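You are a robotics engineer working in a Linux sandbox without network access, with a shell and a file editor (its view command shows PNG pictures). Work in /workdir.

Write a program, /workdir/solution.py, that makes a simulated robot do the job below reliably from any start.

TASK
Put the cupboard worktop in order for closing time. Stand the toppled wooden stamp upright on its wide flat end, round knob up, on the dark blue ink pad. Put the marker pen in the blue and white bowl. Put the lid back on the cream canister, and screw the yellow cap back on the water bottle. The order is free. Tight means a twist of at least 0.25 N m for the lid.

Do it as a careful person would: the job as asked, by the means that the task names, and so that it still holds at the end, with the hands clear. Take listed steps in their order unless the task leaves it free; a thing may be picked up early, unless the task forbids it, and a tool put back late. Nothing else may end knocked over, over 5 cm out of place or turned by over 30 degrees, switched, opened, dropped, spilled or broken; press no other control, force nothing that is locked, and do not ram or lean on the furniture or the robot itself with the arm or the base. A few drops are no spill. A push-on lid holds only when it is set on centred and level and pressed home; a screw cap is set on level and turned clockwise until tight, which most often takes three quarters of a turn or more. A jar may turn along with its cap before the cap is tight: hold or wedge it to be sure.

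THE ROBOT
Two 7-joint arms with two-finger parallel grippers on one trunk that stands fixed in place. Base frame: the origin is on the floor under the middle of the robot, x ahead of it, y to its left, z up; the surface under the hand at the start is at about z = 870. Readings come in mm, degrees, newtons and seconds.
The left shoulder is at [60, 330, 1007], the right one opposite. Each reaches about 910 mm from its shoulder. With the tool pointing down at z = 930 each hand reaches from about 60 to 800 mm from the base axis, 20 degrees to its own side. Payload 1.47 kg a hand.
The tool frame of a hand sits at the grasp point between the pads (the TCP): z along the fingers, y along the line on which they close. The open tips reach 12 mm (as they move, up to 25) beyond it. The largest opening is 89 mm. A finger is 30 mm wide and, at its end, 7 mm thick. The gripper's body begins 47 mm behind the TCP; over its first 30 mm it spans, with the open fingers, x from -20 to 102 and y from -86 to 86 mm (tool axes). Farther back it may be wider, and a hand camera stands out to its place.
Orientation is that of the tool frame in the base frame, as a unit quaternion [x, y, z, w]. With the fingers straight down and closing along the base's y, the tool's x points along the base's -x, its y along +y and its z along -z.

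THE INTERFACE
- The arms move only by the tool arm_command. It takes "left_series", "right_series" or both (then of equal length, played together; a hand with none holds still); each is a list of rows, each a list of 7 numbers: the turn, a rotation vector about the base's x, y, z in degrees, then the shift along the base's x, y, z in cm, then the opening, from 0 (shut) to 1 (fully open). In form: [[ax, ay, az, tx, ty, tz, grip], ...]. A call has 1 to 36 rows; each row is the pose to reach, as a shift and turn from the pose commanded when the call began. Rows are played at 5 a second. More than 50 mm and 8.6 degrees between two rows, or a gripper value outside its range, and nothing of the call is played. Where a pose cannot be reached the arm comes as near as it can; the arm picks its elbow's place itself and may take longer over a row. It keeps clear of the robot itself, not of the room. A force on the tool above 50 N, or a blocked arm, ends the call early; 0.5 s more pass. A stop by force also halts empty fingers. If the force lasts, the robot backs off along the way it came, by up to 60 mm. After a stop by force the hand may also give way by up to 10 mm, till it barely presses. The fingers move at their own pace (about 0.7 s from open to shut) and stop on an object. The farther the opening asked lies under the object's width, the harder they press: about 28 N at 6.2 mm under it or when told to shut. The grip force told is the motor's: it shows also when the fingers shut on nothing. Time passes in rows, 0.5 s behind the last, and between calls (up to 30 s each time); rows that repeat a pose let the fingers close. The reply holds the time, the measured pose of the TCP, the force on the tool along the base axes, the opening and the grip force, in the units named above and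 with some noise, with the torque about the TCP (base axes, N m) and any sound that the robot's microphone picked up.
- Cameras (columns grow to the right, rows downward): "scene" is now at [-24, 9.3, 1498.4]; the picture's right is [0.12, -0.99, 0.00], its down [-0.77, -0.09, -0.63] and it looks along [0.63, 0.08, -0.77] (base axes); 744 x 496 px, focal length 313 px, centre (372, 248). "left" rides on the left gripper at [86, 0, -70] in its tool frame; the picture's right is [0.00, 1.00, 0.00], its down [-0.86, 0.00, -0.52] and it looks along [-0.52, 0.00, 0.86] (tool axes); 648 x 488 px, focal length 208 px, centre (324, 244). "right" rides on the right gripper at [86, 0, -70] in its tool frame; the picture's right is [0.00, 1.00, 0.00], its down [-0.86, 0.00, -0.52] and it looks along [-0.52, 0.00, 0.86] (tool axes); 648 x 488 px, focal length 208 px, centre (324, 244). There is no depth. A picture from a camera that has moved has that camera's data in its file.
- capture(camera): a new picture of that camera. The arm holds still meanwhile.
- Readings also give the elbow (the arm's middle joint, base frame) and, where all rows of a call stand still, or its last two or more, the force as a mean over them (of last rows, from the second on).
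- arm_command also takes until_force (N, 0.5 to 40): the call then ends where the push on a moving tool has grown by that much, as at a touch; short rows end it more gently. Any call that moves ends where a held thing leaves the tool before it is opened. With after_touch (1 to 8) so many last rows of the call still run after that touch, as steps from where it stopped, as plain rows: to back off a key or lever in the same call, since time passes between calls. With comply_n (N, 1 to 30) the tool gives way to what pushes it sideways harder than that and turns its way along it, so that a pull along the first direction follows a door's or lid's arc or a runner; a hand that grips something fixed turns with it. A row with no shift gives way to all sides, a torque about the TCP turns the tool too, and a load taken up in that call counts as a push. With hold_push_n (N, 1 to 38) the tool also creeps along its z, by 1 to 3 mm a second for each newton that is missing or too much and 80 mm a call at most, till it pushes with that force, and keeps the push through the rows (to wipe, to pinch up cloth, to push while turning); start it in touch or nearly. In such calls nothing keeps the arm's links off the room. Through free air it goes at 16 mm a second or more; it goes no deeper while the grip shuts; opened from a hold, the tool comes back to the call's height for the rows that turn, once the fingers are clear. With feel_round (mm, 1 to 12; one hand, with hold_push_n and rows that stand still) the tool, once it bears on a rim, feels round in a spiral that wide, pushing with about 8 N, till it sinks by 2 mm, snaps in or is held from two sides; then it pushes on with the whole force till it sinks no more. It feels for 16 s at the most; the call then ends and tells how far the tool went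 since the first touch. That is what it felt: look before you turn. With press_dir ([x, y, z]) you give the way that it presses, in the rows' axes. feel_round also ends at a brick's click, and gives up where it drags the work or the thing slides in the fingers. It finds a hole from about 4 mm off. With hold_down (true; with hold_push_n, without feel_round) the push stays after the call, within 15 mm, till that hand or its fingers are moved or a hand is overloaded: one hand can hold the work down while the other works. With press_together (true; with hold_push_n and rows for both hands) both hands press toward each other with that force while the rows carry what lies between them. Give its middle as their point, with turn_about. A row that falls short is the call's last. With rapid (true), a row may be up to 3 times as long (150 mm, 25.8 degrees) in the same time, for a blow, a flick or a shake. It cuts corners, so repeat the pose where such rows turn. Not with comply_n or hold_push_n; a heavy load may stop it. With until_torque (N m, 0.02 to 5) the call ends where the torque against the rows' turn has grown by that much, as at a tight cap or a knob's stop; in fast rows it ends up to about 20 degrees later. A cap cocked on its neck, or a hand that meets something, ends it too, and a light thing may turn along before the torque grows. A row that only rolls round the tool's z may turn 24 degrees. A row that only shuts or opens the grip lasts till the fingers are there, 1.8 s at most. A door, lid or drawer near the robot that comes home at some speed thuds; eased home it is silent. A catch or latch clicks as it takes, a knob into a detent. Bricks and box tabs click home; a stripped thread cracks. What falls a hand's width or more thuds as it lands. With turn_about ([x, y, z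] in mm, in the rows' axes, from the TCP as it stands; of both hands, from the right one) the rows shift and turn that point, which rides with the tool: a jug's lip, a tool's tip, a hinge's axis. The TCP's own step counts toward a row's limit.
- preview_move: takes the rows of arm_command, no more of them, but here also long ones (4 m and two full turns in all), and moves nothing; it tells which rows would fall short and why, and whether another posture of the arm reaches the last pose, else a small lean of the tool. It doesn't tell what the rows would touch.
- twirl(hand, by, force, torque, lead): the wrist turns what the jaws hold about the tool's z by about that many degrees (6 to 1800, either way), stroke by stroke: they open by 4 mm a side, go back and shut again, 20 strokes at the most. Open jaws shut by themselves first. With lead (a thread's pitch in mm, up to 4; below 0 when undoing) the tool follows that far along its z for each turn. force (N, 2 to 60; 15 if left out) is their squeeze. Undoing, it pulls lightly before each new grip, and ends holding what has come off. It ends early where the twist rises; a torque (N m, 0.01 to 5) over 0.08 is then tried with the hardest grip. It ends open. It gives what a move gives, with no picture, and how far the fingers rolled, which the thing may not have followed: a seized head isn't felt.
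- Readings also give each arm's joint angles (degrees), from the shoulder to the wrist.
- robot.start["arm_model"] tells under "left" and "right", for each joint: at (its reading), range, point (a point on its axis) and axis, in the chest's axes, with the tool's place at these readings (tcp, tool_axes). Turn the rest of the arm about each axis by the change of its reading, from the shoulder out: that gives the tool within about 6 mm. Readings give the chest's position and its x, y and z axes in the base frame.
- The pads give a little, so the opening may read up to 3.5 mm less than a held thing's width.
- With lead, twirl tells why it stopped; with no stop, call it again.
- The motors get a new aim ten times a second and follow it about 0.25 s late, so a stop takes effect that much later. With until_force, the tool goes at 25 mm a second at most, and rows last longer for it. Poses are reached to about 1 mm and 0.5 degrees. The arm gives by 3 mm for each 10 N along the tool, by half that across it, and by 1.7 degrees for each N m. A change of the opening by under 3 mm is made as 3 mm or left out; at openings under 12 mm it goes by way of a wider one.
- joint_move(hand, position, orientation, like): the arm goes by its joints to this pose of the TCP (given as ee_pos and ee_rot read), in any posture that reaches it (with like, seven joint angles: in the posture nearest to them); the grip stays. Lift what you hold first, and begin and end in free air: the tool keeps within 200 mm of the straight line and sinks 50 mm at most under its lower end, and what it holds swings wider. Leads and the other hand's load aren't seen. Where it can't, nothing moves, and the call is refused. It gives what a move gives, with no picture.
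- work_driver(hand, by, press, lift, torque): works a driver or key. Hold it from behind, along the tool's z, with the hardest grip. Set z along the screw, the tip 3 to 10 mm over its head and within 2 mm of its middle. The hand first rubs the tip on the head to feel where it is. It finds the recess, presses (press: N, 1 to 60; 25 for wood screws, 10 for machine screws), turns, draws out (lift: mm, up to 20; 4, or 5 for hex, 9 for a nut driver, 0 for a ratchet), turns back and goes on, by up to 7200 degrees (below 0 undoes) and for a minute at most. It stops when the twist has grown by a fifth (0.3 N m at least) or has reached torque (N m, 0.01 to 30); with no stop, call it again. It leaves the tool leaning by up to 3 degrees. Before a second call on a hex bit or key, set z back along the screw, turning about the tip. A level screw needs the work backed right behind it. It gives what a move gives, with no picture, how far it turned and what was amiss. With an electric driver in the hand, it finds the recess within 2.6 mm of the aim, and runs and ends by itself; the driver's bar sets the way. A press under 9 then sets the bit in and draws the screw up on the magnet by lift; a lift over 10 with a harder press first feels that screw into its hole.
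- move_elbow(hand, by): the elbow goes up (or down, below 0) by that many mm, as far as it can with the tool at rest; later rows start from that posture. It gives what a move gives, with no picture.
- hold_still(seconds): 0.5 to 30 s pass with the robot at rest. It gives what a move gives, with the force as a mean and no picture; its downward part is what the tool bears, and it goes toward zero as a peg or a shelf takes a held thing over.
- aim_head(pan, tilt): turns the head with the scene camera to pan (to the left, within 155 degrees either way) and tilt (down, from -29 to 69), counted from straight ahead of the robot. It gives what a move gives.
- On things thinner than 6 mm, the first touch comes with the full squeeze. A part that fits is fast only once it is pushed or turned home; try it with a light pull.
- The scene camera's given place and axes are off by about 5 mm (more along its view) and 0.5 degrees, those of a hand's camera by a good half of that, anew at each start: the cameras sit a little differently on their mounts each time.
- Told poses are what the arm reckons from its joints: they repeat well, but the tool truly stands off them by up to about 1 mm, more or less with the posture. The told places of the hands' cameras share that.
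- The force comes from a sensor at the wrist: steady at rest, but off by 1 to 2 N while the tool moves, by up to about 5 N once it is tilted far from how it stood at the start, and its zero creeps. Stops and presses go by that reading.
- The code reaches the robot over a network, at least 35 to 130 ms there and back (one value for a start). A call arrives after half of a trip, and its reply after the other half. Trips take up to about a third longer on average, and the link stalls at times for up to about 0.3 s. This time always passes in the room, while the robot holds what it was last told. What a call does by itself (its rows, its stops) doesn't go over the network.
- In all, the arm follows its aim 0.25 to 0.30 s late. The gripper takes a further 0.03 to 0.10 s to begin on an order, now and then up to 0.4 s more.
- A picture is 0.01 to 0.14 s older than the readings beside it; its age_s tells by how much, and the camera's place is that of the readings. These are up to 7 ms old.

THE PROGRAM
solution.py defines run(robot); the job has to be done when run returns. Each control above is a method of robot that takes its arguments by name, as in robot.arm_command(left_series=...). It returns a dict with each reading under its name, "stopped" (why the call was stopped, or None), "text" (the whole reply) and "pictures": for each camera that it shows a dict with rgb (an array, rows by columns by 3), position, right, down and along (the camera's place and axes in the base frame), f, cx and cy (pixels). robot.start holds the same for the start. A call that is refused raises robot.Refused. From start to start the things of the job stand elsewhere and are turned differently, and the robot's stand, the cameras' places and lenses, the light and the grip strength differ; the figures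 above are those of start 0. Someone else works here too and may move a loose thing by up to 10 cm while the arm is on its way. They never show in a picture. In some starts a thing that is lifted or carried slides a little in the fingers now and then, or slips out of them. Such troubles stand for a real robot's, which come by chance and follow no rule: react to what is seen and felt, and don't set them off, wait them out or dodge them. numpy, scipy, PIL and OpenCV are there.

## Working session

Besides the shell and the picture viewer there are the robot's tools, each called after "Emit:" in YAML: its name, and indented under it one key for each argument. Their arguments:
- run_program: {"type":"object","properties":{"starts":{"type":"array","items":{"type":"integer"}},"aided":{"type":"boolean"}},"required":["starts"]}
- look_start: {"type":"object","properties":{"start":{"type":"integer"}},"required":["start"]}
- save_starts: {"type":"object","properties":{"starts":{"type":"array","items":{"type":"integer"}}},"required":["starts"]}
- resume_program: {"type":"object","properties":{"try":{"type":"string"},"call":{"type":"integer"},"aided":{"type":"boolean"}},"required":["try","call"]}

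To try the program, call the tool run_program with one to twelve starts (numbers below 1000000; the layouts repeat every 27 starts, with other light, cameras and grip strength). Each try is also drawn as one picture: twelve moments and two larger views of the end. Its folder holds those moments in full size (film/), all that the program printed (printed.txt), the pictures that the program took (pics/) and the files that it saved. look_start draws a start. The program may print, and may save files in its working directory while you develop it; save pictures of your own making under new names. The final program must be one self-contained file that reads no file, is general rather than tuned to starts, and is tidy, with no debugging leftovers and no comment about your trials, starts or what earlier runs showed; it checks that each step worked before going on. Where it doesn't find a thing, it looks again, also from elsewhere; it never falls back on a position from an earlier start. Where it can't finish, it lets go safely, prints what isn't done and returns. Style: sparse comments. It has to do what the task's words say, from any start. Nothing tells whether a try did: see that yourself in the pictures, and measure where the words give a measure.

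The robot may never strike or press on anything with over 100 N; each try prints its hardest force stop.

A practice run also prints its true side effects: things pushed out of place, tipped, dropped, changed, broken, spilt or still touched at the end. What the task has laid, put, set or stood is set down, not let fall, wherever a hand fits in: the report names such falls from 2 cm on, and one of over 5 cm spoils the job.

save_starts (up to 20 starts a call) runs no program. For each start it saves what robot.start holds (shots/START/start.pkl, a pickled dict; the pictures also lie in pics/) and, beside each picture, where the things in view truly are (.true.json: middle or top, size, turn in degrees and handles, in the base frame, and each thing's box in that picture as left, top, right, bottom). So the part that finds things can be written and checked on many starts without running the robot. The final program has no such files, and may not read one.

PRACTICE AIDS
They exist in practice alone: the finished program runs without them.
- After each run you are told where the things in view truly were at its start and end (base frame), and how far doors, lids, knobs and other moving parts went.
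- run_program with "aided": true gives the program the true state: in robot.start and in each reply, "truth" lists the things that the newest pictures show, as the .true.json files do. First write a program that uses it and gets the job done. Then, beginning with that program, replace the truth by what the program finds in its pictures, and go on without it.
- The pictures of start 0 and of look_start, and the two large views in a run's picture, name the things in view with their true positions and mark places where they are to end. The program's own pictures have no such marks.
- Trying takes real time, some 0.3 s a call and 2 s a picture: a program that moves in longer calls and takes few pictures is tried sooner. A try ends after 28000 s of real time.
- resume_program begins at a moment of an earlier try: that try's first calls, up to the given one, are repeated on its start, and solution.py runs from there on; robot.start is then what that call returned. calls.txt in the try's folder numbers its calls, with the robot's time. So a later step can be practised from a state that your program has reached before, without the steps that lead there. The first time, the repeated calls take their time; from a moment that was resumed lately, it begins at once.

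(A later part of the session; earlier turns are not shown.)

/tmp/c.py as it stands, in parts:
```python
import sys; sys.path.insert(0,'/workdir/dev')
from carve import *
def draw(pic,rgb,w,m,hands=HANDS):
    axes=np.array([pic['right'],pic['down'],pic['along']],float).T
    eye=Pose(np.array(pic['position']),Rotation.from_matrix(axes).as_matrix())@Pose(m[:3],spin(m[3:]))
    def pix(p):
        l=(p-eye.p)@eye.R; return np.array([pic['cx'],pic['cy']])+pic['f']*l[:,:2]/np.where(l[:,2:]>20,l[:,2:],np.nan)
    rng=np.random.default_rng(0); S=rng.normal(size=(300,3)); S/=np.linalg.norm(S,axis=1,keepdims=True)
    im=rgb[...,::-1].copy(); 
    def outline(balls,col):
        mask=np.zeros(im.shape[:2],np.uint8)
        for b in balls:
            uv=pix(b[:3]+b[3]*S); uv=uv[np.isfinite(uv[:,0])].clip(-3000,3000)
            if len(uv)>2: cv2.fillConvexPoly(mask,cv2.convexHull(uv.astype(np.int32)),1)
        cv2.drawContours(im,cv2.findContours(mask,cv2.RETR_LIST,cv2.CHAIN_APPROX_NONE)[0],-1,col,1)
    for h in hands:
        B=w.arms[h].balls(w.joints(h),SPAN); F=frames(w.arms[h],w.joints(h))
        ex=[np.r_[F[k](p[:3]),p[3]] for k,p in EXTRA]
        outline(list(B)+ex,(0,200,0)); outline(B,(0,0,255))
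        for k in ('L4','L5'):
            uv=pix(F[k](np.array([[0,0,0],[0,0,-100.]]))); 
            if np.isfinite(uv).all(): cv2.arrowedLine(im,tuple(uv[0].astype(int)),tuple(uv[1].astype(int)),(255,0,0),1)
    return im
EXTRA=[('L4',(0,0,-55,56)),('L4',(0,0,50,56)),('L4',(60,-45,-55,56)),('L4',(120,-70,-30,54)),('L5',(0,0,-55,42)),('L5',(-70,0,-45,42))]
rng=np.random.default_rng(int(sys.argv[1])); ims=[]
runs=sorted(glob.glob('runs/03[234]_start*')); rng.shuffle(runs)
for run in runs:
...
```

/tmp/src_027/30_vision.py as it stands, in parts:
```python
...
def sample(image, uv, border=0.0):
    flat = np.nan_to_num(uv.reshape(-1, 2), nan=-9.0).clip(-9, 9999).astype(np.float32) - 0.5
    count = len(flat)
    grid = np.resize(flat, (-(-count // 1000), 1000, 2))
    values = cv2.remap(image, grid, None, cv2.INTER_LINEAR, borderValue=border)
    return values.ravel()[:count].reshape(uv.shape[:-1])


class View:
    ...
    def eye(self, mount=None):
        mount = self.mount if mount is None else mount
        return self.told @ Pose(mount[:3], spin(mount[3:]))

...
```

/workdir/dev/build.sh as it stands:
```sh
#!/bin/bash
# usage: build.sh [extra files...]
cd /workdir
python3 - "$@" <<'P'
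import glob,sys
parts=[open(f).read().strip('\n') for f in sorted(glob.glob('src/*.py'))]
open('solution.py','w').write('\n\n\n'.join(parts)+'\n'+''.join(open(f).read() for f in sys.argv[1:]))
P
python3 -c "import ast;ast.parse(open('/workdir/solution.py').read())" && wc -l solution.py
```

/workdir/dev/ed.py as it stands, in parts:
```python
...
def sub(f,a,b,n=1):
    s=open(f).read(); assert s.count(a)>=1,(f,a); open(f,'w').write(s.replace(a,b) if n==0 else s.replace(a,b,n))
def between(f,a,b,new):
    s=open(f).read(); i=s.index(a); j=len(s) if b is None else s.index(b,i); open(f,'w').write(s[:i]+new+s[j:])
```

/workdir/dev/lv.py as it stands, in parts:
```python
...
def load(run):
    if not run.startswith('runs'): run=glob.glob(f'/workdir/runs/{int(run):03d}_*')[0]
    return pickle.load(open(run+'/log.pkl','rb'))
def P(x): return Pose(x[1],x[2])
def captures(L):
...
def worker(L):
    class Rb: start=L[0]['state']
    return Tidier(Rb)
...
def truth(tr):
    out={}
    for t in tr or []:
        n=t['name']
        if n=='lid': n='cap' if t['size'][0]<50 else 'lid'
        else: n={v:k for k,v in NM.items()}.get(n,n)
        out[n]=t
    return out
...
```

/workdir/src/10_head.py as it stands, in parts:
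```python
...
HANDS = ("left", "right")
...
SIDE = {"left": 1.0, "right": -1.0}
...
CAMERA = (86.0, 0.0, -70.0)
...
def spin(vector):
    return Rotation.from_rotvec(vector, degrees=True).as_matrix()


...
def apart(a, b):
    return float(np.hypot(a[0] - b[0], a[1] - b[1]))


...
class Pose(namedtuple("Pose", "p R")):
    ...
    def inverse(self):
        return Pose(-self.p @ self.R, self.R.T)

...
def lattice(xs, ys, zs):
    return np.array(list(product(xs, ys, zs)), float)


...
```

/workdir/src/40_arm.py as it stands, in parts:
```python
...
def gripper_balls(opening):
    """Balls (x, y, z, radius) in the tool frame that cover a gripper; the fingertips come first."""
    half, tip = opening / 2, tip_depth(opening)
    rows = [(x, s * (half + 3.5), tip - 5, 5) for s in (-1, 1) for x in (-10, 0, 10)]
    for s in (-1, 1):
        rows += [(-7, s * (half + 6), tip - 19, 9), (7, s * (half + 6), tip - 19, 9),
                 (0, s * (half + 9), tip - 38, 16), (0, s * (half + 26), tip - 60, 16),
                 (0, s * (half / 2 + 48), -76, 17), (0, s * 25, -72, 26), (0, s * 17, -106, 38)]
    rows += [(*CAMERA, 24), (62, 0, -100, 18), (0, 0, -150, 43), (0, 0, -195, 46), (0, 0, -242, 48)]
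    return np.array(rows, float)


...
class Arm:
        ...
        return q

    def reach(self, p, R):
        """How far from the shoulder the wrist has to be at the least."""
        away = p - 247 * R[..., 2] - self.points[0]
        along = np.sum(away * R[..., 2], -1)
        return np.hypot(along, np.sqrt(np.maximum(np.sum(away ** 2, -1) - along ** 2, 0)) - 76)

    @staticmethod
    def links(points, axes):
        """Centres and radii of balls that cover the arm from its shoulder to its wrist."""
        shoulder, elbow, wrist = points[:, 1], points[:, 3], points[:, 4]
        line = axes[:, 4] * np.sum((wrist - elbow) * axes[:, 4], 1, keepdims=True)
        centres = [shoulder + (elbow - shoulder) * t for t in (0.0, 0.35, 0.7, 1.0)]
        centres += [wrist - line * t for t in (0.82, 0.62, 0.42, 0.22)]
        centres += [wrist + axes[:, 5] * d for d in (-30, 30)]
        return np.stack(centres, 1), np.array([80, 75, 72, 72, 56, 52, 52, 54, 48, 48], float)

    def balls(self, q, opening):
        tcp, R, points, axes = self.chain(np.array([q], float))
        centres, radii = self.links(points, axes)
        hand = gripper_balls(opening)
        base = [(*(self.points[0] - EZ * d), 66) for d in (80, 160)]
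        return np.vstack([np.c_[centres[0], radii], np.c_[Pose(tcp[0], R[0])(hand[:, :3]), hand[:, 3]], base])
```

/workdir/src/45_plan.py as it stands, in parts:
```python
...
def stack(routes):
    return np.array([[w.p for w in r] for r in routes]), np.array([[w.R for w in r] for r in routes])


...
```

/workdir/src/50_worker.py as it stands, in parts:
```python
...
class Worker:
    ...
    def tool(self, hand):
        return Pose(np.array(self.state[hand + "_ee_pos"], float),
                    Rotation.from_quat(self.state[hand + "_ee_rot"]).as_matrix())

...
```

View /tmp/m.png

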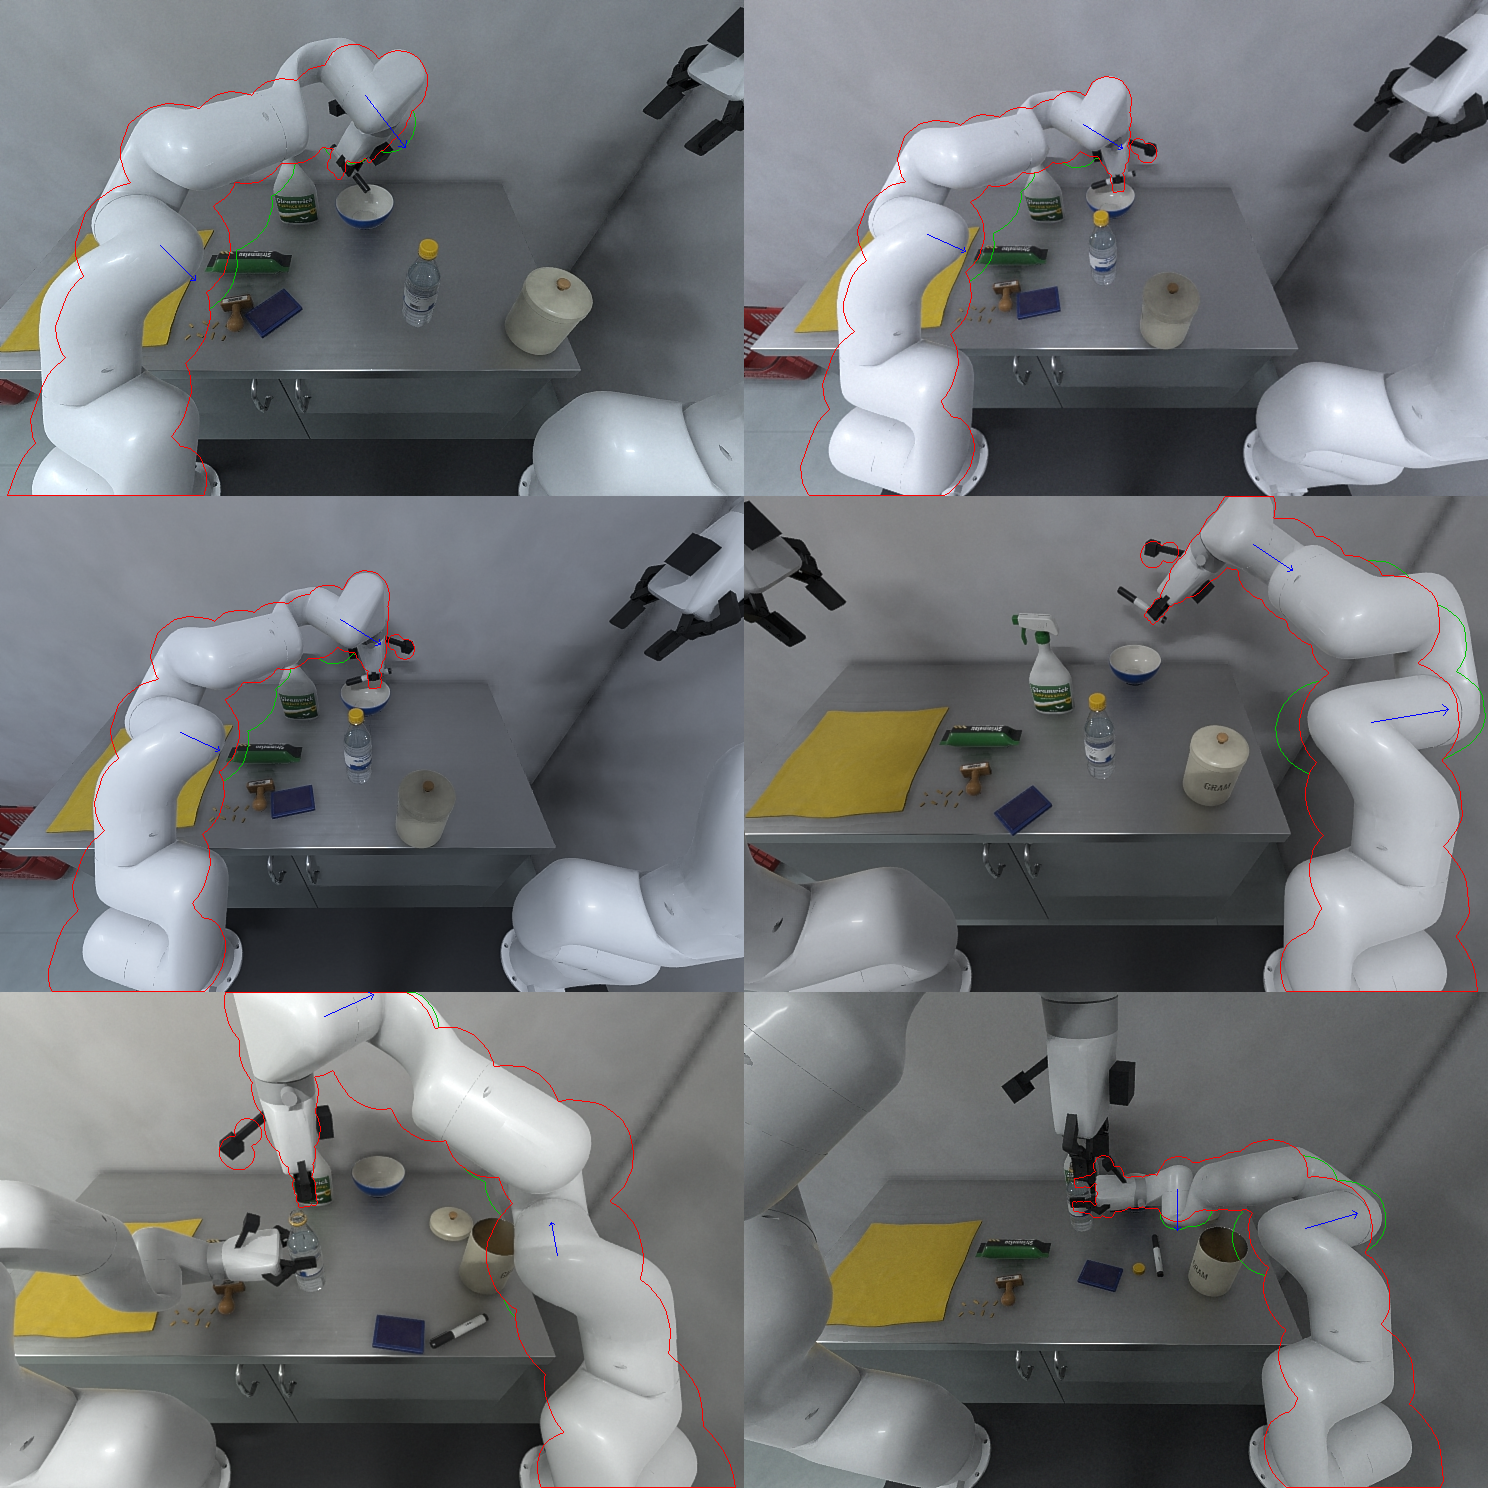

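```bash
cd /workdir && cat > /tmp/d.py <<'E'
import sys; sys.path.insert(0,'/workdir/dev')
from carve import *
B=((-100,130),(-100,100),(-200,-40)); st=3.0
g=lattice(*[np.arange(a,b+1,st) for a,b in B]); shape=[len(np.arange(a,b+1,st)) for a,b in B]
acc={h:np.zeros((2,len(g))) for h in HANDS}
for run in sorted(glob.glob('runs/03[234]_start*')):
    L=load(run); w=worker(L)
    for n,e,nxt in captures(L):
        if 'scene' not in e['pics']: continue
        pic=e['pics']['scene']; rgb=cv2.imdecode(pic['rgb'],1).astype(np.float32); w.state.update(e['state'])
        axes=np.array([pic['right'],pic['down'],pic['along']],float).T
        m=nxt['mounts']['scene']; eye=Pose(np.array(pic['position']),Rotation.from_matrix(axes).as_matrix())@Pose(m[:3],spin(m[3:]))
        dark=(rgb.mean(2)<0.45*np.median(rgb.mean(2))).astype(np.float32)
        for h in HANDS:
            T=w.tool(h)
            if abs(T.p[1])>400 and T.p[2]>1250: continue
            e_=T.inverse()(eye.p)-[0,0,-100]; e_/=np.linalg.norm(e_)
            if e_[0]>0.25 or e_[2]<-0.6: continue
            l=(T(g)-eye.p)@eye.R; uv=np.array([pic['cx'],pic['cy']])+pic['f']*l[:,:2]/l[:,2:]
            kn=sample(np.ones_like(dark),uv)>0.99
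            acc[h][0]+=kn; acc[h][1]+=kn*sample(dark,uv)
rows=[]
for h in HANDS:
    n,f=acc[h]; V=(f/np.maximum(n,1)*(n>10)).reshape(shape); print(h,n.max(),V.max())
    sel=(V.ravel()>0.72*V.max())&(g[:,0]<-15); print(g[sel].min(0),g[sel].max(0))
    ims=[]
    for ax in (2,1,0):
        im=V.max(ax).T[::-1]; im=cv2.resize(im,None,fx=6,fy=6,interpolation=cv2.INTER_NEAREST)
        im=cv2.applyColorMap((im/V.max()*255).astype(np.uint8),cv2.COLORMAP_JET)
        a,b=[B[i] for i in range(3) if i!=ax]
        for t in range(-200,250,20):
            c=(255,255,255) if t%100==0 else (90,90,90)
            cv2.line(im,(2*(t-a[0])+3,0),(2*(t-a[0])+3,999),c); y=im.shape[0]-(2*(t-b[0])+3); cv2.line(im,(0,y),(999,y),c)
        c=np.zeros((420,480,3),np.uint8); c[:im.shape[0],:im.shape[1]]=im; cv2.putText(c,h+' '+['yz','xz','xy'][ax],(5,15),0,0.5,(255,255,255)); ims.append(c)
    rows.append(np.hstack(ims))
cv2.imwrite('/tmp/m2.png',np.vstack(rows))
E
python3 /tmp/d.py
python3 - <<'E'
s=open('/tmp/c.py').read()
s=s.replace("ex=[np.r_[F[k](p[:3]),p[3]] for k,p in EXTRA]","ex=[np.r_[F[k](np.array(p[:3])*[1,1,SIDE[h]]),p[3]] for k,p in EXTRA]")
s=s.replace("EXTRA=[('L4',(0,0,-55,56)),('L4',(0,0,50,56)),('L4',(60,-45,-55,56)),('L4',(120,-70,-30,54)),('L5',(0,0,-55,42)),('L5',(-70,0,-45,42))]","EXTRA=[('L4',(0,0,65,56)),('L4',(55,-77,65,56)),('L5',(0,0,60,42)),('L5',(-70,0,60,38))]")
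open('/tmp/c.py','w').write(s)
E
python3 /tmp/c.py 1
```

```text
left 62.0 1.0
[ -58.  -61. -122.] [-16.  68. -41.]
right 136.0 1.0
[ -58.  -52. -122.] [-16.  41. -41.]
```

View /tmp/m.png

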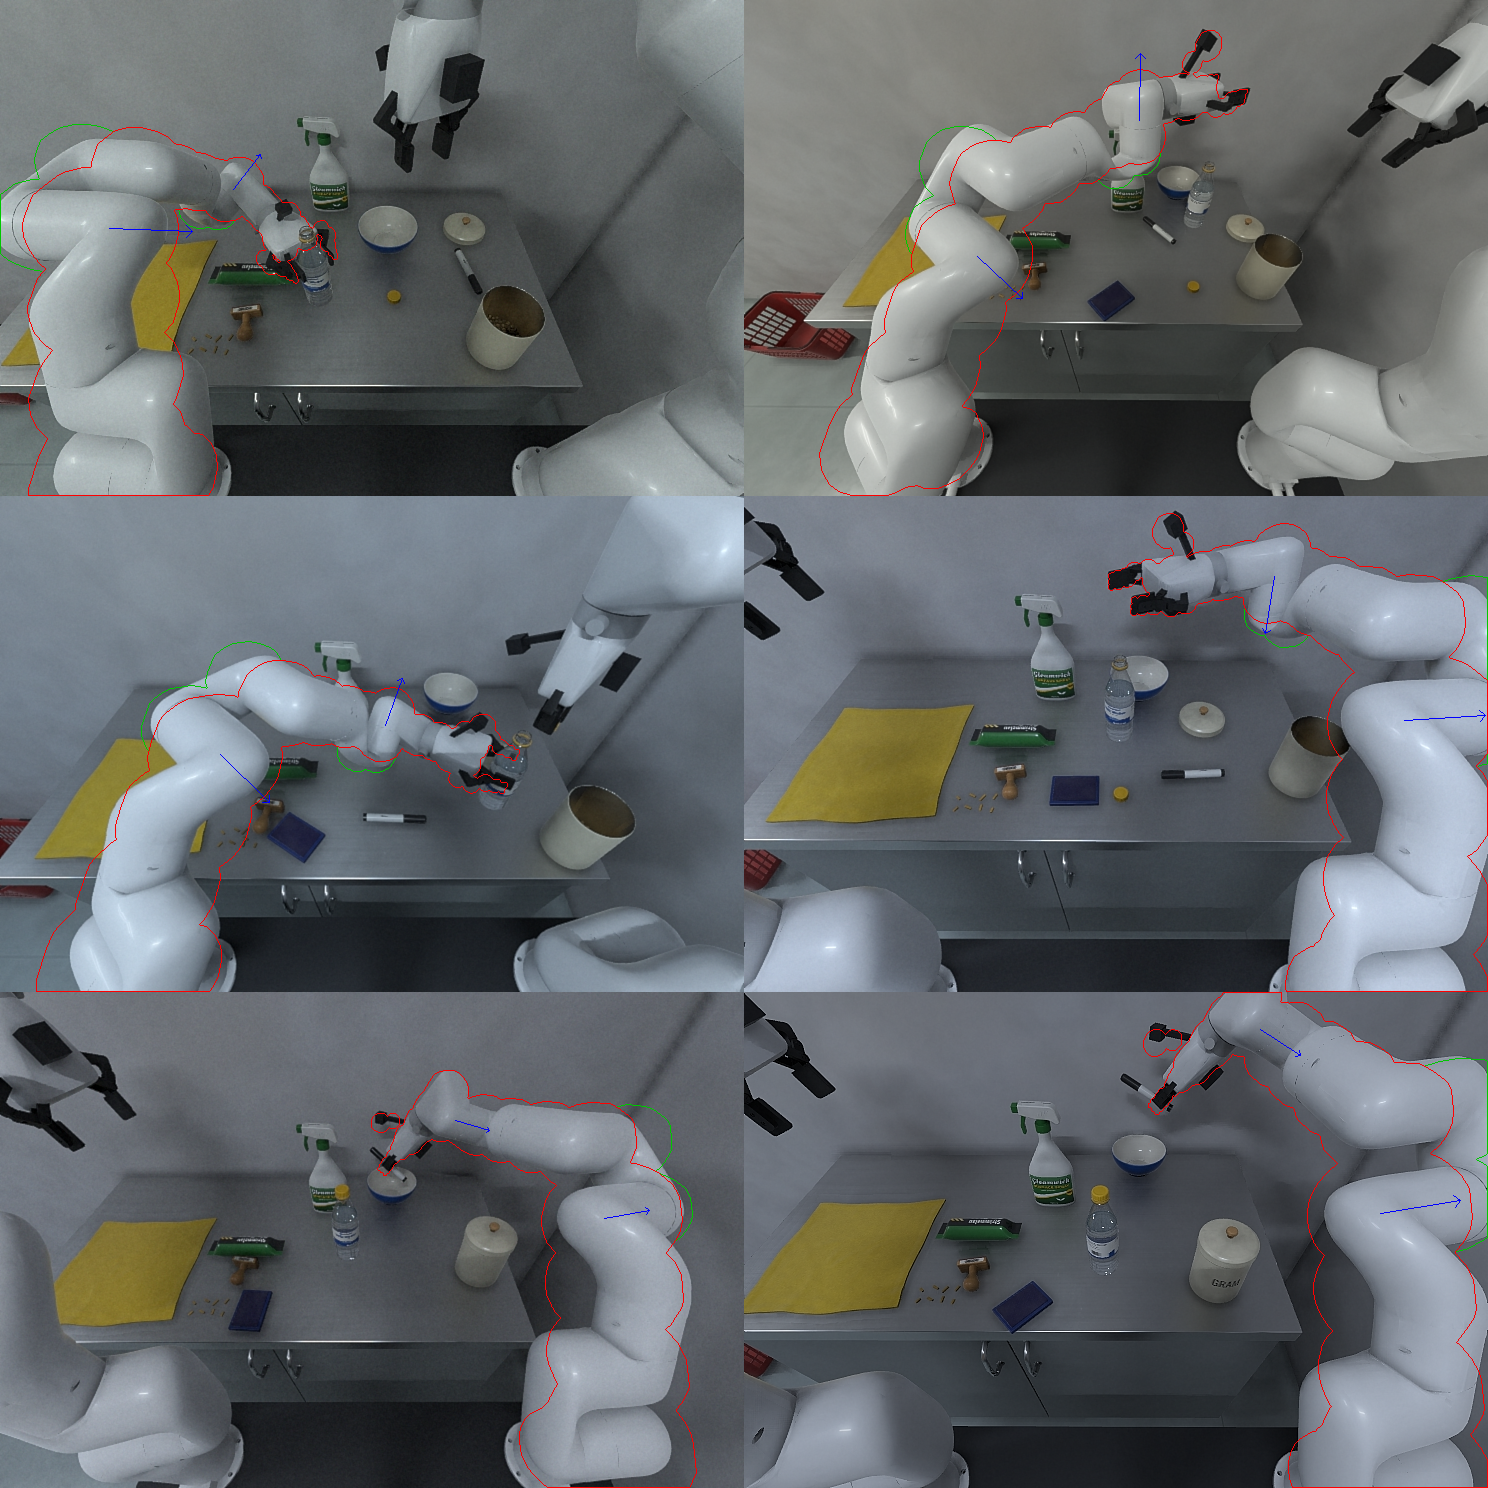

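View /tmp/m2.png

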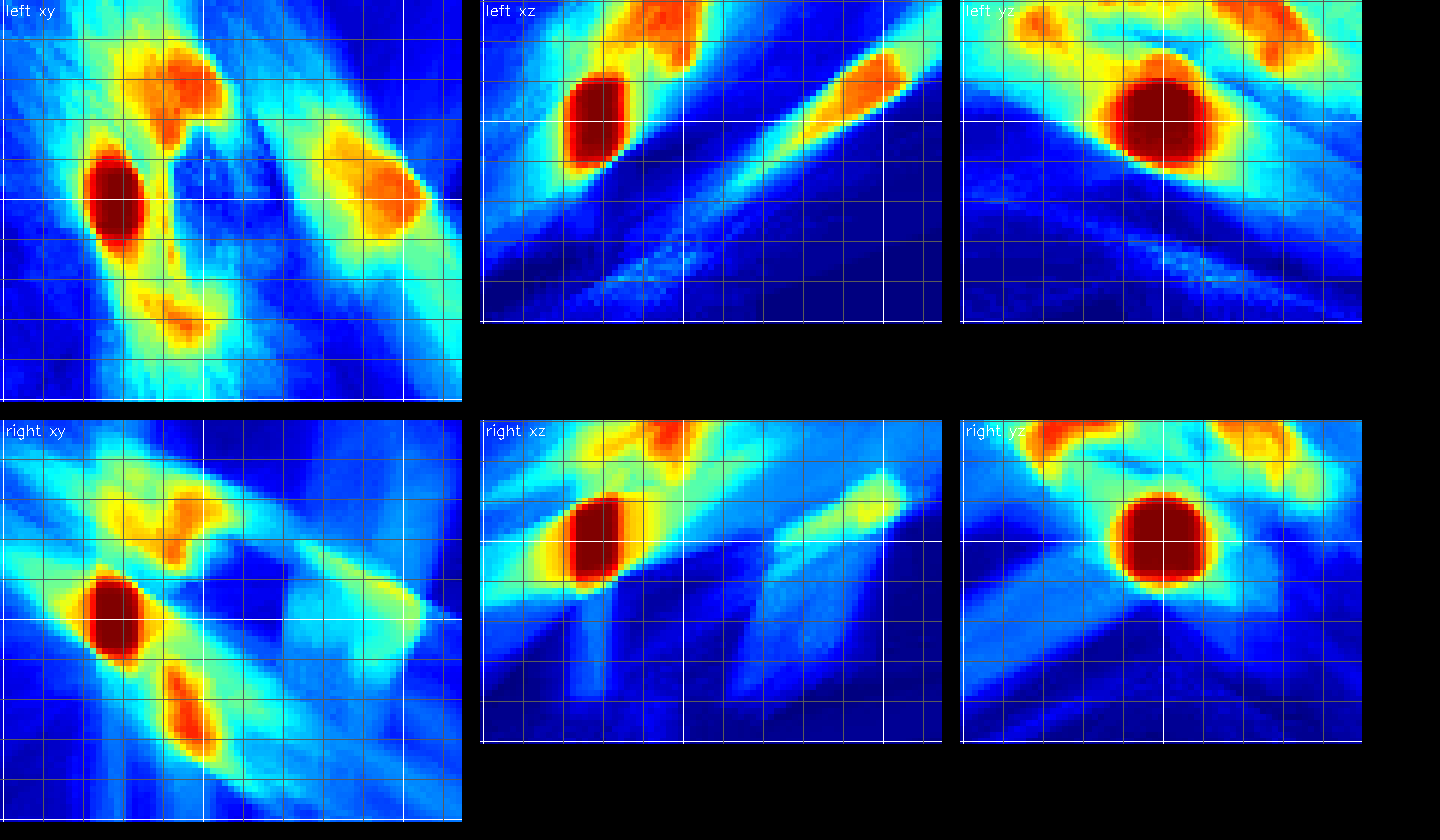

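```bash
cd /workdir && python3 - <<'E'
import sys; sys.path.insert(0,'/workdir/dev')
from ed import *
sub(A,'''    rows += [(*CAMERA, 24), (62, 0, -100, 18), (0, 0, -150, 43), (0, 0, -195, 46), (0, 0, -242, 48)]
''','''    rows += [(-43, y, z, 17) for y in (-10, 10) for z in (-89, -111)]
    rows += [(*CAMERA, 24), (95, 0, -84, 20), (62, 0, -100, 18), (0, 0, -150, 43), (0, 0, -195, 46), (0, 0, -242, 48)]
''')
between(A,'''    @staticmethod
    def links(''','''    def balls(''','''    def links(self, points, axes):
        """Centres and radii of balls that cover the arm from its shoulder to its wrist."""
        shoulder, elbow, wrist = points[:, 1], points[:, 3], points[:, 4]
        line = axes[:, 4] * np.sum((wrist - elbow) * axes[:, 4], 1, keepdims=True)
        # The links pass the elbow and the wrist on one side, which is mirrored between the arms.
        past_elbow, past_wrist = (axes[:, i] * np.sign(self.points[0, 1]) for i in (3, 5))
        centres = [shoulder + (elbow - shoulder) * t for t in (0.0, 0.35, 0.7, 1.0)]
        centres += [elbow + 65 * past_elbow, wrist - 0.84 * line + 62 * past_elbow]
        centres += [wrist - line * t for t in (0.82, 0.62, 0.42, 0.22)]
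        centres += [wrist - 0.2 * line + 58 * past_wrist, wrist + 50 * past_wrist, wrist - 18 * past_wrist]
        return np.stack(centres, 1), np.array([80, 75, 72, 72, 56, 56, 56, 52, 52, 54, 38, 46, 46], float)

''')
E
sed -n '/def links/,/def balls/p' src/40_arm.py; cat dev/pp.sh; cat dev/ed.py; cat > solution.py <<'E'
import pickle
def run(robot):
    print(robot.start.get("text"))
E
```

```text
    def links(self, points, axes):
        """Centres and radii of balls that cover the arm from its shoulder to its wrist."""
        shoulder, elbow, wrist = points[:, 1], points[:, 3], points[:, 4]
        line = axes[:, 4] * np.sum((wrist - elbow) * axes[:, 4], 1, keepdims=True)
        # The links pass the elbow and the wrist on one side, which is mirrored between the arms.
        past_elbow, past_wrist = (axes[:, i] * np.sign(self.points[0, 1]) for i in (3, 5))
        centres = [shoulder + (elbow - shoulder) * t for t in (0.0, 0.35, 0.7, 1.0)]
        centres += [elbow + 65 * past_elbow, wrist - 0.84 * line + 62 * past_elbow]
        centres += [wrist - line * t for t in (0.82, 0.62, 0.42, 0.22)]
        centres += [wrist - 0.2 * line + 58 * past_wrist, wrist + 50 * past_wrist, wrist - 18 * past_wrist]
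        return np.stack(centres, 1), np.array([80, 75, 72, 72, 56, 56, 56, 52, 52, 54, 38, 46, 46], float)

    def balls(self, q, opening):
#!/bin/bash
export OMP_NUM_THREADS=1 OPENBLAS_NUM_THREADS=1; cd /workdir
(python3 dev/pt.py $1 $(seq 0 13) > /tmp/a.txt 2>&1 &  python3 dev/pt.py $1 $(seq 14 26) > /tmp/b.txt 2>&1; wait); cat /tmp/a.txt /tmp/b.txt
H,T,V,A,PL,K,W,J=['/workdir/src/'+x+'.py' for x in('10_head','20_things','30_vision','40_arm','45_plan','48_tasks','50_worker','60_jobs')]
def sub(f,a,b,n=1):
    s=open(f).read(); assert s.count(a)>=1,(f,a); open(f,'w').write(s.replace(a,b) if n==0 else s.replace(a,b,n))
def between(f,a,b,new):
    s=open(f).read(); i=s.index(a); j=len(s) if b is None else s.index(b,i); open(f,'w').write(s[:i]+new+s[j:])
```

Emit:
resume_program:
  try: "035_start201"
  call: 30

```text
start 201: the program ran to its end; ended at 74 s after 0 calls; force stops 0; side effects: water/cap is still touched; picture: runs/037_start201/film.png
truly, at the start (base frame, mm): rubber stamp middle [419.0, 315.0, 886.0], turned 100.0 degrees; ink pad middle [511.0, 150.0, 876.0], turned -167.0 degrees; water bottle middle [635.0, 263.0, 976.0], turned -113.0 degrees; canister middle [382.0, -114.0, 937.0], turned 111.0 degrees; marker pen middle [405.0, -7.0, 879.0], turned -168.0 degrees; cereal bowl middle [752.0, 64.0, 904.0], turned 69.0 degrees; lid middle [400.0, 77.0, 876.0], turned 90.0 degrees; lid middle [620.0, -123.0, 892.0], turned 90.0 degrees; sev crumb middle [369.0, 368.0, 872.0], turned 180.0 degrees; spray bottle trigger middle [720.0, 284.0, 1095.0], turned to -0.0 degrees (shut 0.0, open 20.0); sev crumb middle [393.0, 370.0, 872.0], turned 149.0 degrees
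truly, at the end (base frame, mm): rubber stamp middle [419.0, 315.0, 886.0], turned 100.0 degrees; ink pad middle [511.0, 150.0, 876.0], turned -167.0 degrees; water bottle middle [635.0, 263.0, 976.0], turned -113.0 degrees; canister middle [382.0, -114.0, 937.0], turned 111.0 degrees; marker pen middle [405.0, -7.0, 879.0], turned -168.0 degrees; cereal bowl middle [752.0, 64.0, 904.0], turned 69.0 degrees; lid middle [400.0, 77.0, 1219.0], turned 90.0 degrees; spray bottle trigger middle [720.0, 284.0, 1095.0], turned to -0.0 degrees (shut 0.0, open 20.0)
truly, parts that move: spray bottle trigger turns from 0 (shut) to 20 (open) degrees: -0 at the start, -0 to -0 on the way, -0 at the end; right store cupboard door turns from 0 (shut) to 108 (open) degrees: 0 at the start, 0 to 0 on the way, 0 at the end
time: 73.6
left_ee_pos: [399.7, 77.7, 1239.6]
left_ee_rot: [0.992, 0.13, 0.001, 0.0]
left_force: [0.0, 0.2, 0.0]
left_wrist_torque: [-0.03, 0.0, 0.0]
left_opening: 31.2
left_finger_force: 28.1
left_joint angles: [14.2, -0.7, 22.1, 71.4, 0.2, 109.2, 51.3]
left_elbow: [99.2, 300.0, 1300.9]
right_ee_pos: [419.6, -419.6, 1269.5]
right_ee_rot: [-0.694, 0.695, 0.134, 0.134]
right_force: [-0.2, -0.2, -0.2]
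right_wrist_torque: [0.04, -0.03, 0.0]
right_opening: 88.9
right_finger_force: 0.0
right_joint angles: [-13.8, -1.7, -14.6, 68.4, 22.1, 121.9, 72.1]
right_elbow: [98.1, -353.1, 1301.0]
left joints allow a turn about the tool's z of: [220.0, -120.0]
chest position: [0.1, -0.1, 1007.2]
chest axes: [[1.0, 0.0, 0.0], [0.0, 1.0, 0.0], [0.0, 0.0, 1.0]]
head pan, tilt: [0.0, 48.0]
```

```bash
cd /workdir && dev/build.sh && cat > /tmp/e.py <<'E'
import sys; sys.path.insert(0,'/workdir/dev')
from lv import *
for run in sorted(glob.glob('runs/0*_start*')):
    try: L=load(run)
    except Exception: continue
    calls=[]; T={}
    for i,e in enumerate(L):
        if e['kind']=='call': calls.append(e)
        if e['kind']=='trouble' and 'slipped' in e['text'] and L[i-1]['kind']=='call':
            c=calls[-1]; h='left' if 'left_series' in c['args'] else 'right'; name=e['text'].split()[1]
            p=np.array(c['state'][h+'_ee_pos']); p0=np.array(calls[-2]['state'][h+'_ee_pos'])
            land=None
            for x in L[i:]:
                if x['kind']=='call' and name in truth(x['reply'].get('truth')): land=truth(x['reply']['truth'])[name]['centre']; break
            print(run[5:],name,'from',p0.round(),'at',p.round(),'h',round(p[2]-870),'land',land,'off',None if land is None else round(apart(p,land)),(c['reply'].get('stopped') or '')[:60])
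E
python3 /tmp/e.py; cat dev/pt.py; dev/pp.sh cap
```

```text
1819 solution.py
from vt import *
import os
def world(s,seed=0,moved=None):
    f=f'/tmp/w{s}.pkl'
    st=pickle.load(open(f'/workdir/shots/{s}/start.pkl','rb')); T=things(s); at={}
    names=[n for n in KINDS if n in NM]
    if os.path.exists(f): miss=pickle.load(open(f,'rb'))
    else:
        V=[mkview(c,p,st) for c,p in st['pictures'].items()]
        T2={}
        for k in (s+27,s-27):
            if 0<=k<40: T2=things(k)
        tr=T.get('spray bottle trigger')
        miss={n:(np.array([tr['centre'][0],tr['centre'][1]-36,TOP]),spin(EZ*-90)) if n=='spray' and tr else tuple(search(n,V,(190,880,-520,460),TOP,Room({}))[0]) for n in names if NM[n] not in T}; pickle.dump(miss,open(f,'wb'))
    for n in names:
        if n in miss: at[n]=Pose(*miss[n]); continue
        t=T[NM[n]]; R=spin(EZ*t['yaw']); c=np.array(t['centre'])
        if n=='stamp':
            u=np.array(t['handles'][0])-c; R=spin(EZ*(bearing(u)+90))@spin(EX*90); at[n]=Pose(c-R[:,2]*39+EZ*(2 if c[2]>890 else 0),R)
        else: at[n]=Pose(at_height(c,879 if n=='pen' else TOP),R)
    class Rb: start=st
    wall=max(740,at['bowl'].p[0]+75,at['spray'].p[0]+40,at['lid'].p[0]+56)
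    if seed:
        rng=np.random.default_rng(seed*100+s)
        at={n:Pose(p.p+rng.normal(0,1.2,3)*[1,1,0],spin(EZ*rng.normal(0,2))@p.R) for n,p in at.items()}
        for _ in range(200 if moved else 0):
            n=rng.choice(moved); p=at[n]; q=p.shifted(heading(rng.uniform(0,360))*rng.uniform(40,100))
            pts=np.vstack([q(lathe([(x[1],x[2]+3)],12) if x[0]=='post' else lattice(*zip(x[1],x[2])) if x[0]=='box' else lathe([(75,60),(40,10)],12)) for x in KINDS[n].solids]+[q.p[None]])
            front=at['cap'].p[0]-50
            if Room({k:v for k,v in at.items() if k!=n},wall).gap(pts,8).min()>0 and pts[:,0].min()>min(front,p.p[0]-20) and -450<q.p[1]<340: at[n]=q; print('  moved',n,(q.p-p.p).astype(int)[:2],end=' '); break
    w=Tidier(Rb); w.at=at; w.wall=wall
    for h in HANDS: w.state[h+'_joint angles']=w.plan(h,parking(h)).final
    return w
def fmt(p): return '-' if p is None else f"{p.hand[0]} {p.cost:.0f} {p.key}".replace(', ',',')
if __name__=='__main__':
  what=sys.argv[1]
  for s in [int(a) for a in sys.argv[2:]] or range(27):
    w=world(s,int(os.environ.get('SEED',0)),os.environ.get('MV') and os.environ['MV'].split(',')); t0=time.time(); out=[]
    if what=='cap':
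        try: out=[str(w.choose_capping())]
        except Trouble as t: out=[str(t)]
    else:
        if what!='lid': w.at['lid']=w.at['canister'].shifted(EZ*LID_SEAT)
        w.at['cap']=w.at['bottle'].shifted(EZ*CAP_SEAT)
        if what=='stamp': del w.at['pen']
        gs,pl={'lid':([taking_lid],lidding),'pen':([taking_pen],dropping_off_pen),'stamp':([taking_knob,taking_foot],standing_stamp)}[what]
        out=[g.__name__[7:]+' '+' / '.join(fmt(w.best_pick(h,what,g,pl)) for h in HANDS) for g in gs]
    print(s,' | '.join(out),'%.0fs'%(time.time()-t0),flush=True)
0 ('left', np.float64(140.0), array([-0.,  0.,  0.]), True) 2s
1 ('left', np.float64(120.0), array([-0.,  0.,  0.]), True) 4s
2 ('right', np.float64(-120.0), array([-0., -0.,  0.]), True) 3s
3 ('right', np.float64(-60.0), array([-0., -0.,  0.]), True) 3s
4 ('left', np.float64(120.0), array([-0.,  0.,  0.]), True) 3s
5 ('left', np.float64(120.0), array([-0.,  0.,  0.]), True) 2s
6 ('right', np.float64(-100.0), array([-0., -0.,  0.]), True) 4s
7 ('left', np.float64(60.0), array([-0.,  0.,  0.]), False) 3s
8 ('right', np.float64(-100.0), array([-0., -0.,  0.]), True) 7s
9 ('left', np.float64(120.0), array([-0.,  0.,  0.]), True) 2s
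10 ('left', np.float64(100.0), array([-0.,  0.,  0.]), True) 3s
11 ('left', np.float64(80.0), array([-0.,  0.,  0.]), True) 3s
12 ('left', np.float64(40.0), array([-15.7, -31.3,   4. ]), False) 9s
13 ('left', np.float64(120.0), array([-29.2,  19.3,   4. ]), True) 5s
14 ('left', np.float64(140.0), array([-0.,  0.,  0.]), False) 5s
15 ('right', np.float64(-60.0), array([-0., -0.,  0.]), True) 6s
16 ('left', np.float64(140.0), array([-0.,  0.,  0.]), True) 3s
17 ('left', np.float64(0.0), array([-0.,  0.,  0.]), True) 4s
18 ('left', np.float64(140.0), array([-0.,  0.,  0.]), True) 3s
19 ('right', np.float64(-60.0), array([-0., -0.,  0.]), True) 8s
20 ('left', np.float64(140.0), array([-0.,  0.,  0.]), True) 2s
21 ('left', np.float64(120.0), array([-0.,  0.,  0.]), True) 3s
22 ('left', np.float64(120.0), array([-0.,  0.,  0.]), True) 2s
23 ('left', np.float64(120.0), array([-0.,  0.,  0.]), True) 1s
24 ('left', np.float64(120.0), array([-16.3,  31. ,   4. ]), True) 14s
25 ('left', np.float64(100.0), array([-0.,  0.,  0.]), True) 3s
26 ('right', np.float64(-100.0), array([-0., -0.,  0.]), True) 5sTraceback (most recent call last):
  File "/tmp/e.py", line 8, in <module>
    if e['kind']=='call': calls.append(e)
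       ~^^^^^^^^
KeyError: 'kind'
```

```bash
cd /workdir && sed -i "s/    calls=\[\]; T={}/    if not isinstance(L[0],dict) or 'kind' not in L[0]: continue\n    calls=[]; T={}/" /tmp/e.py && python3 /tmp/e.py; for k in lid pen stamp; do echo $k; dev/pp.sh $k | cut -c1-170; done
```

```text
015_start3 stamp from [397. 213. 986.] at [384. 134. 986.] h 116 land [341.0, 174.0, 909.0] off 59 stopped in row 6 (right hand): the held thing left the tool;
020_start11 cap from [349. -16. 897.] at [349. -16. 932.] h 62 land [350.0, -17.0, 876.0] off 1 stopped in row 5 (left hand): the held thing left the tool; 
020_start11 pen from [ 351. -157.  897.] at [ 351. -157.  933.] h 63 land [349.0, -154.0, 879.0] off 3 stopped in row 5 (right hand): the held thing left the tool;
020_start11 cap from [ 349.  -15. 1241.] at [350. -16. 953.] h 83 land [345.0, -2.0, 876.0] off 15 stopped in row 12 (left hand): the held thing left the tool;
020_start13 stamp from [ 405.   64. 1240.] at [ 434. -167. 1240.] h 370 land [234.0, -232.0, 17.0] off 210 stopped in row 9 (right hand): the held thing left the tool;
021_start12 stamp from [ 420.  300. 1008.] at [ 491.  180. 1010.] h 140 land [573.0, 205.0, 889.0] off 86 stopped in row 11 (right hand): the held thing left the tool
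026_start25 cap from [ 399.  -16. 1152.] at [ 492.   42. 1152.] h 282 land [443.0, 42.0, 876.0] off 49 stopped in row 5 (left hand): the held thing left the tool; 
026_start5 pen from [ 276.  -32. 1138.] at [ 400.    6. 1139.] h 269 land [376.0, -29.0, 878.0] off 42 stopped in row 5 (left hand): the held thing left the tool; 
026_start5 stamp from [379. 309. 947.] at [371. 244. 948.] h 78 land [349.0, 283.0, 889.0] off 45 stopped in row 9 (right hand): the held thing left the tool;
032_start42 stamp from [ 327.   -2. 1241.] at [ 374. -239. 1241.] h 371 land [310.0, -692.0, 16.0] off 458 stopped in row 10 (right hand): the held thing left the tool
032_start43 stamp from [376. 281. 945.] at [368. 237. 945.] h 75 land [360.0, 164.0, 891.0] off 73 stopped in row 13 (left hand): the held thing left the tool;
033_start60 stamp from [ 349.  262. 1041.] at [ 401.  170. 1042.] h 172 land [287.0, 317.0, 887.0] off 187 stopped in row 9 (left hand): the held thing left the tool; 
034_start66 stamp from [433. 317. 910.] at [433. 317. 944.] h 74 land [425.0, 313.0, 886.0] off 9 stopped in row 5 (right hand): the held thing left the tool;
034_start66 stamp from [ 426.  298. 1010.] at [ 449.  256. 1010.] h 140 land [427.0, 288.0, 886.0] off 39 stopped in row 4 (right hand): the held thing left the tool;
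lid
0 lid - / r 7 120 1s
1 lid - / r 6 120 1s
2 lid - / r 11 120 1s
3 lid - / r 5 105 1s
4 lid - / r 6 120 1s
5 lid - / r 7 135 1s
6 lid - / r 7 120 1s
7 lid - / r 6 120 1s
8 lid - / r 6 150 1s
9 lid - / r 7 120 1s
10 lid - / r 6 120 1s
11 lid - / r 6 120 1s
12 lid - / r 7 135 1s
13 lid - / r 6 120 1s
14 lid - / r 7 135 1s
15 lid - / r 6 135 1s
16 lid - / r 6 135 1s
17 lid - / r 5 105 1s
18 lid - / r 6 135 1s
19 lid - / r 7 120 1s
20 lid - / r 6 135 1s
21 lid - / r 7 135 1s
22 lid - / r 7 150 1s
23 lid - / r 7 120 1s
24 lid - / r 6 120 1s
25 lid - / r 6 120 1s
26 lid - / r 6 135 1s
pen
0 pen - / r 41 (0,0,0,0) 2s
1 pen l 68 (0,0,0,180) / r 44 (0,0,0,180) 10s
2 pen - / r 48 (0,0,0,180) 8s
3 pen - / r 60 (-22,-15,0,180) 16s
4 pen l 50 (0,0,0,0) / r 44 (0,0,0,0) 7s
5 pen l 49 (0,0,0,180) / r 49 (0,0,0,0) 8s
6 pen l 47 (0,0,0,180) / r 47 (0,0,0,180) 4s
7 pen l 41 (0,0,0,180) / r 40 (0,0,0,180) 4s
8 pen l 45 (0,0,0,0) / r 45 (0,0,0,180) 4s
9 pen l 149 (-44,-30,0,180) / r 93 (44,30,0,180) 9s
10 pen l 55 (0,0,0,0) / r 50 (-22,0,0,180) 10s
11 pen - / r 45 (0,0,0,180) 7s
12 pen l 59 (-22,-15,0,0) / r 63 (-22,-15,0,180) 17s
13 pen l 60 (22,0,0,0) / r 44 (0,0,0,0) 12s
14 pen l 61 (-22,-15,0,180) / r 66 (44,30,0,0) 14s
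15 pen l 53 (0,0,0,0) / r 49 (0,0,0,0) 7s
16 pen l 45 (0,0,0,0) / r 44 (0,0,0,0) 4s
17 pen l 70 (0,-15,0,180) / r 43 (0,0,0,180) 9s
18 pen l 54 (0,0,0,180) / r 47 (0,0,0,180) 8s
19 pen l 48 (0,15,0,0) / r 38 (0,0,0,0) 4s
20 pen l 157 (44,30,-7,0) / r 93 (-44,-30,0,0) 8s
21 pen l 51 (0,0,0,0) / r 47 (0,0,0,0) 6s
22 pen l 50 (0,0,0,180) / r 45 (0,0,0,180) 8s
23 pen l 60 (-22,0,0,0) / r 55 (-22,0,0,180) 12s
24 pen - / r 52 (22,0,0,0) 10s
25 pen l 61 (0,15,0,0) / r 42 (0,0,0,0) 9s
26 pen l 82 (-22,-15,7,180) / r 73 (-22,-30,0,180) 12s
stamp
0 knob l 75 (10,0,180) / r 115 (10,-8,180) | foot l 59 (20,15.5,180) / - 8s
1 knob l 110 (42,0,0) / - | foot - / r 29 (33,10,180) 8s
2 knob - / - | foot l 98 (20,15.5,180) / - 2s
3 knob l 53 (26,0,180) / r 47 (34,0,0) | foot - / r 30 (33,10,180) 10s
4 knob l 70 (10,0,180) / r 59 (18,0,180) | foot - / r 39 (20,15.5,180) 11s
5 knob l 71 (10,0,180) / r 67 (10,0,180) | foot - / r 58 (20,15.5,180) 10s
6 knob l 65 (10,0,180) / r 83 (26,-8,0) | foot - / r 82 (20,15.5,180) 12s
7 knob l 68 (10,0,180) / r 54 (18,0,180) | foot - / r 48 (20,15.5,180) 10s
8 knob - / - | foot l 72 (20,15.5,180) / r 113 (26,15.5,180) 3s
9 knob l 47 (34,0,0) / - | foot - / - 5s
10 knob l 72 (10,0,180) / r 60 (18,0,180) | foot l 55 (20,15.5,180) / r 40 (20,15.5,180) 11s
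11 knob - / - | foot l 49 (47,10,0) / - 5s
12 knob l 62 (18,0,180) / r 52 (18,0,180) | foot - / r 36 (20,15.5,180) 10s
13 knob l 60 (34,0,0) / r 43 (34,0,0) | foot - / r 31 (33,10,180) 12s
14 knob - / - | foot l 86 (20,15.5,180) / r 77 (26,15.5,180) 3s
15 knob l 75 (18,0,180) / r 60 (10,0,180) | foot - / - 8s
16 knob - / - | foot l 88 (20,15.5,180) / r 90 (20,15.5,180) 2s
17 knob l 66 (10,0,180) / r 59 (18,0,180) | foot - / r 43 (20,10,180) 10s
18 knob l 70 (10,0,180) / r 63 (18,0,180) | foot - / r 47 (20,15.5,180) 11s
19 knob l 77 (10,-8,180) / - | foot l 60 (20,15.5,180) / - 7s
20 knob l 60 (18,0,180) / r 60 (18,0,180) | foot - / r 41 (26,10,180) 12s
21 knob l 70 (10,0,180) / r 75 (10,0,180) | foot - / - 9s
22 knob l 69 (18,0,180) / r 68 (10,-8,180) | foot l 76 (20,10,180) / - 8s
23 knob - / - | foot l 85 (20,15.5,180) / r 81 (20,15.5,180) 2s
24 knob l 58 (18,0,180) / r 46 (26,0,180) | foot - / r 24 (33,10,180) 12s
25 knob l 59 (34,0,0) / r 43 (34,0,0) | foot - / r 25 (33,10,180) 13s
26 knob l 85 (34,0,0) / r 76 (34,0,180) | foot - / r 54 (33,10,180) 15s
```

```bash
cd /workdir && cat > /tmp/f.py <<'E'
import sys; sys.path.insert(0,'/workdir/dev')
from lv import *
from collections import Counter
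rows=[]
for run in sorted(glob.glob('runs/0*_start*')):
    try: L=load(run)
    except Exception: continue
    if not isinstance(L[0],dict) or 'kind' not in L[0] or int(run[5:8])<15: continue
    cur={}
    for i,e in enumerate(L):
        if e['kind']=='call':
            for h in HANDS:
                l=e['loads'].get(h); s=e['state']; p=np.array(s[h+'_ee_pos'])
                if l and l[1]!='bottle':
                    c=cur.setdefault(h,dict(run=run[5:],name=l[1],g=P(l[2]),w=l[3],top=0,path=0,last=p,t0=e['reply'].get('time',0),slip=False,F=s[h+'_finger_force'],g1=P(l[2])))
                    c['top']=max(c['top'],p[2]-870); c['path']+=np.linalg.norm(p-c['last']); c['last']=p; c['t1']=e['reply'].get('time',0); c['g1']=P(l[2])
                    if 'left the tool' in (e['reply'].get('stopped') or '') and h in e['reply']['stopped']: c['slip']=True
                elif h in cur: rows.append(cur.pop(h))
for name in ('cap','lid','pen','stamp'):
    R=[r for r in rows if r['name']==name]
    print(name,len(R),'slips',sum(r['slip'] for r in R),'top pct',np.percentile([r['top'] for r in R],[10,50,75,90,100]).round(),'path',np.median([r['path'] for r in R]).round(),
      'slid>2mm',sum(np.linalg.norm(r['g'].p-r['g1'].p)>2.5 for r in R))
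C=Counter(); S=Counter()
for r in rows:
    if r['name']=='stamp':
        tilt=abs(90-np.degrees(np.arccos(np.clip(r['g'].R[2,2],-1,1))))
        k=('foot' if r['w']>50 else 'knob', int(round(tilt/8)*8)); C[k]+=1; S[k]+=r['slip']
for k in sorted(C): print(k,C[k],S[k])
for r in rows:
    if r['slip']: print(r['run'],r['name'],r['w'],r['F'],'t %.1f path %.0f'%(r['t1']-r['t0'],r['path']))
print(np.percentile([r['F'] for r in rows],[0,10,50,90,100]))
E
python3 /tmp/f.py
```

```text
cap 109 slips 3 top pct [213. 283. 286. 370. 371.] path 431.0 slid>2mm 13
lid 86 slips 0 top pct [230. 230. 231. 233. 400.] path 458.0 slid>2mm 9
pen 76 slips 2 top pct [132. 192. 262. 269. 370.] path 526.0 slid>2mm 9
stamp 84 slips 9 top pct [ 75. 130. 215. 370. 401.] path 242.0 slid>2mm 24
('foot', 16) 24 3
('foot', 24) 17 2
('foot', 32) 14 2
('foot', 48) 4 0
('knob', 8) 5 1
('knob', 16) 4 0
('knob', 24) 4 0
('knob', 32) 10 1
('knob', 88) 2 0
015_start3 stamp 30.4 24.1 t 3.6 path 126
020_start11 cap 31.6 21.0 t 0.0 path 0
020_start11 pen 16.5 22.6 t 0.0 path 0
020_start11 cap 31.6 27.9 t 29.0 path 1511
020_start13 stamp 62.1 27.2 t 19.6 path 749
021_start12 stamp 61.9 22.6 t 4.9 path 210
026_start25 cap 31.1 27.2 t 4.3 path 330
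026_start5 pen 16.7 24.1 t 5.1 path 334
026_start5 stamp 62.0 24.2 t 3.8 path 75
032_start42 stamp 62.0 26.9 t 17.0 path 1218
032_start43 stamp 61.9 27.5 t 3.6 path 44
033_start60 stamp 31.2 27.8 t 4.3 path 211
034_start66 stamp 61.9 17.2 t 0.0 path 0
034_start66 stamp 61.9 22.3 t 3.5 path 119
[17.2 22.9 27.6 28.2 28.6]
```

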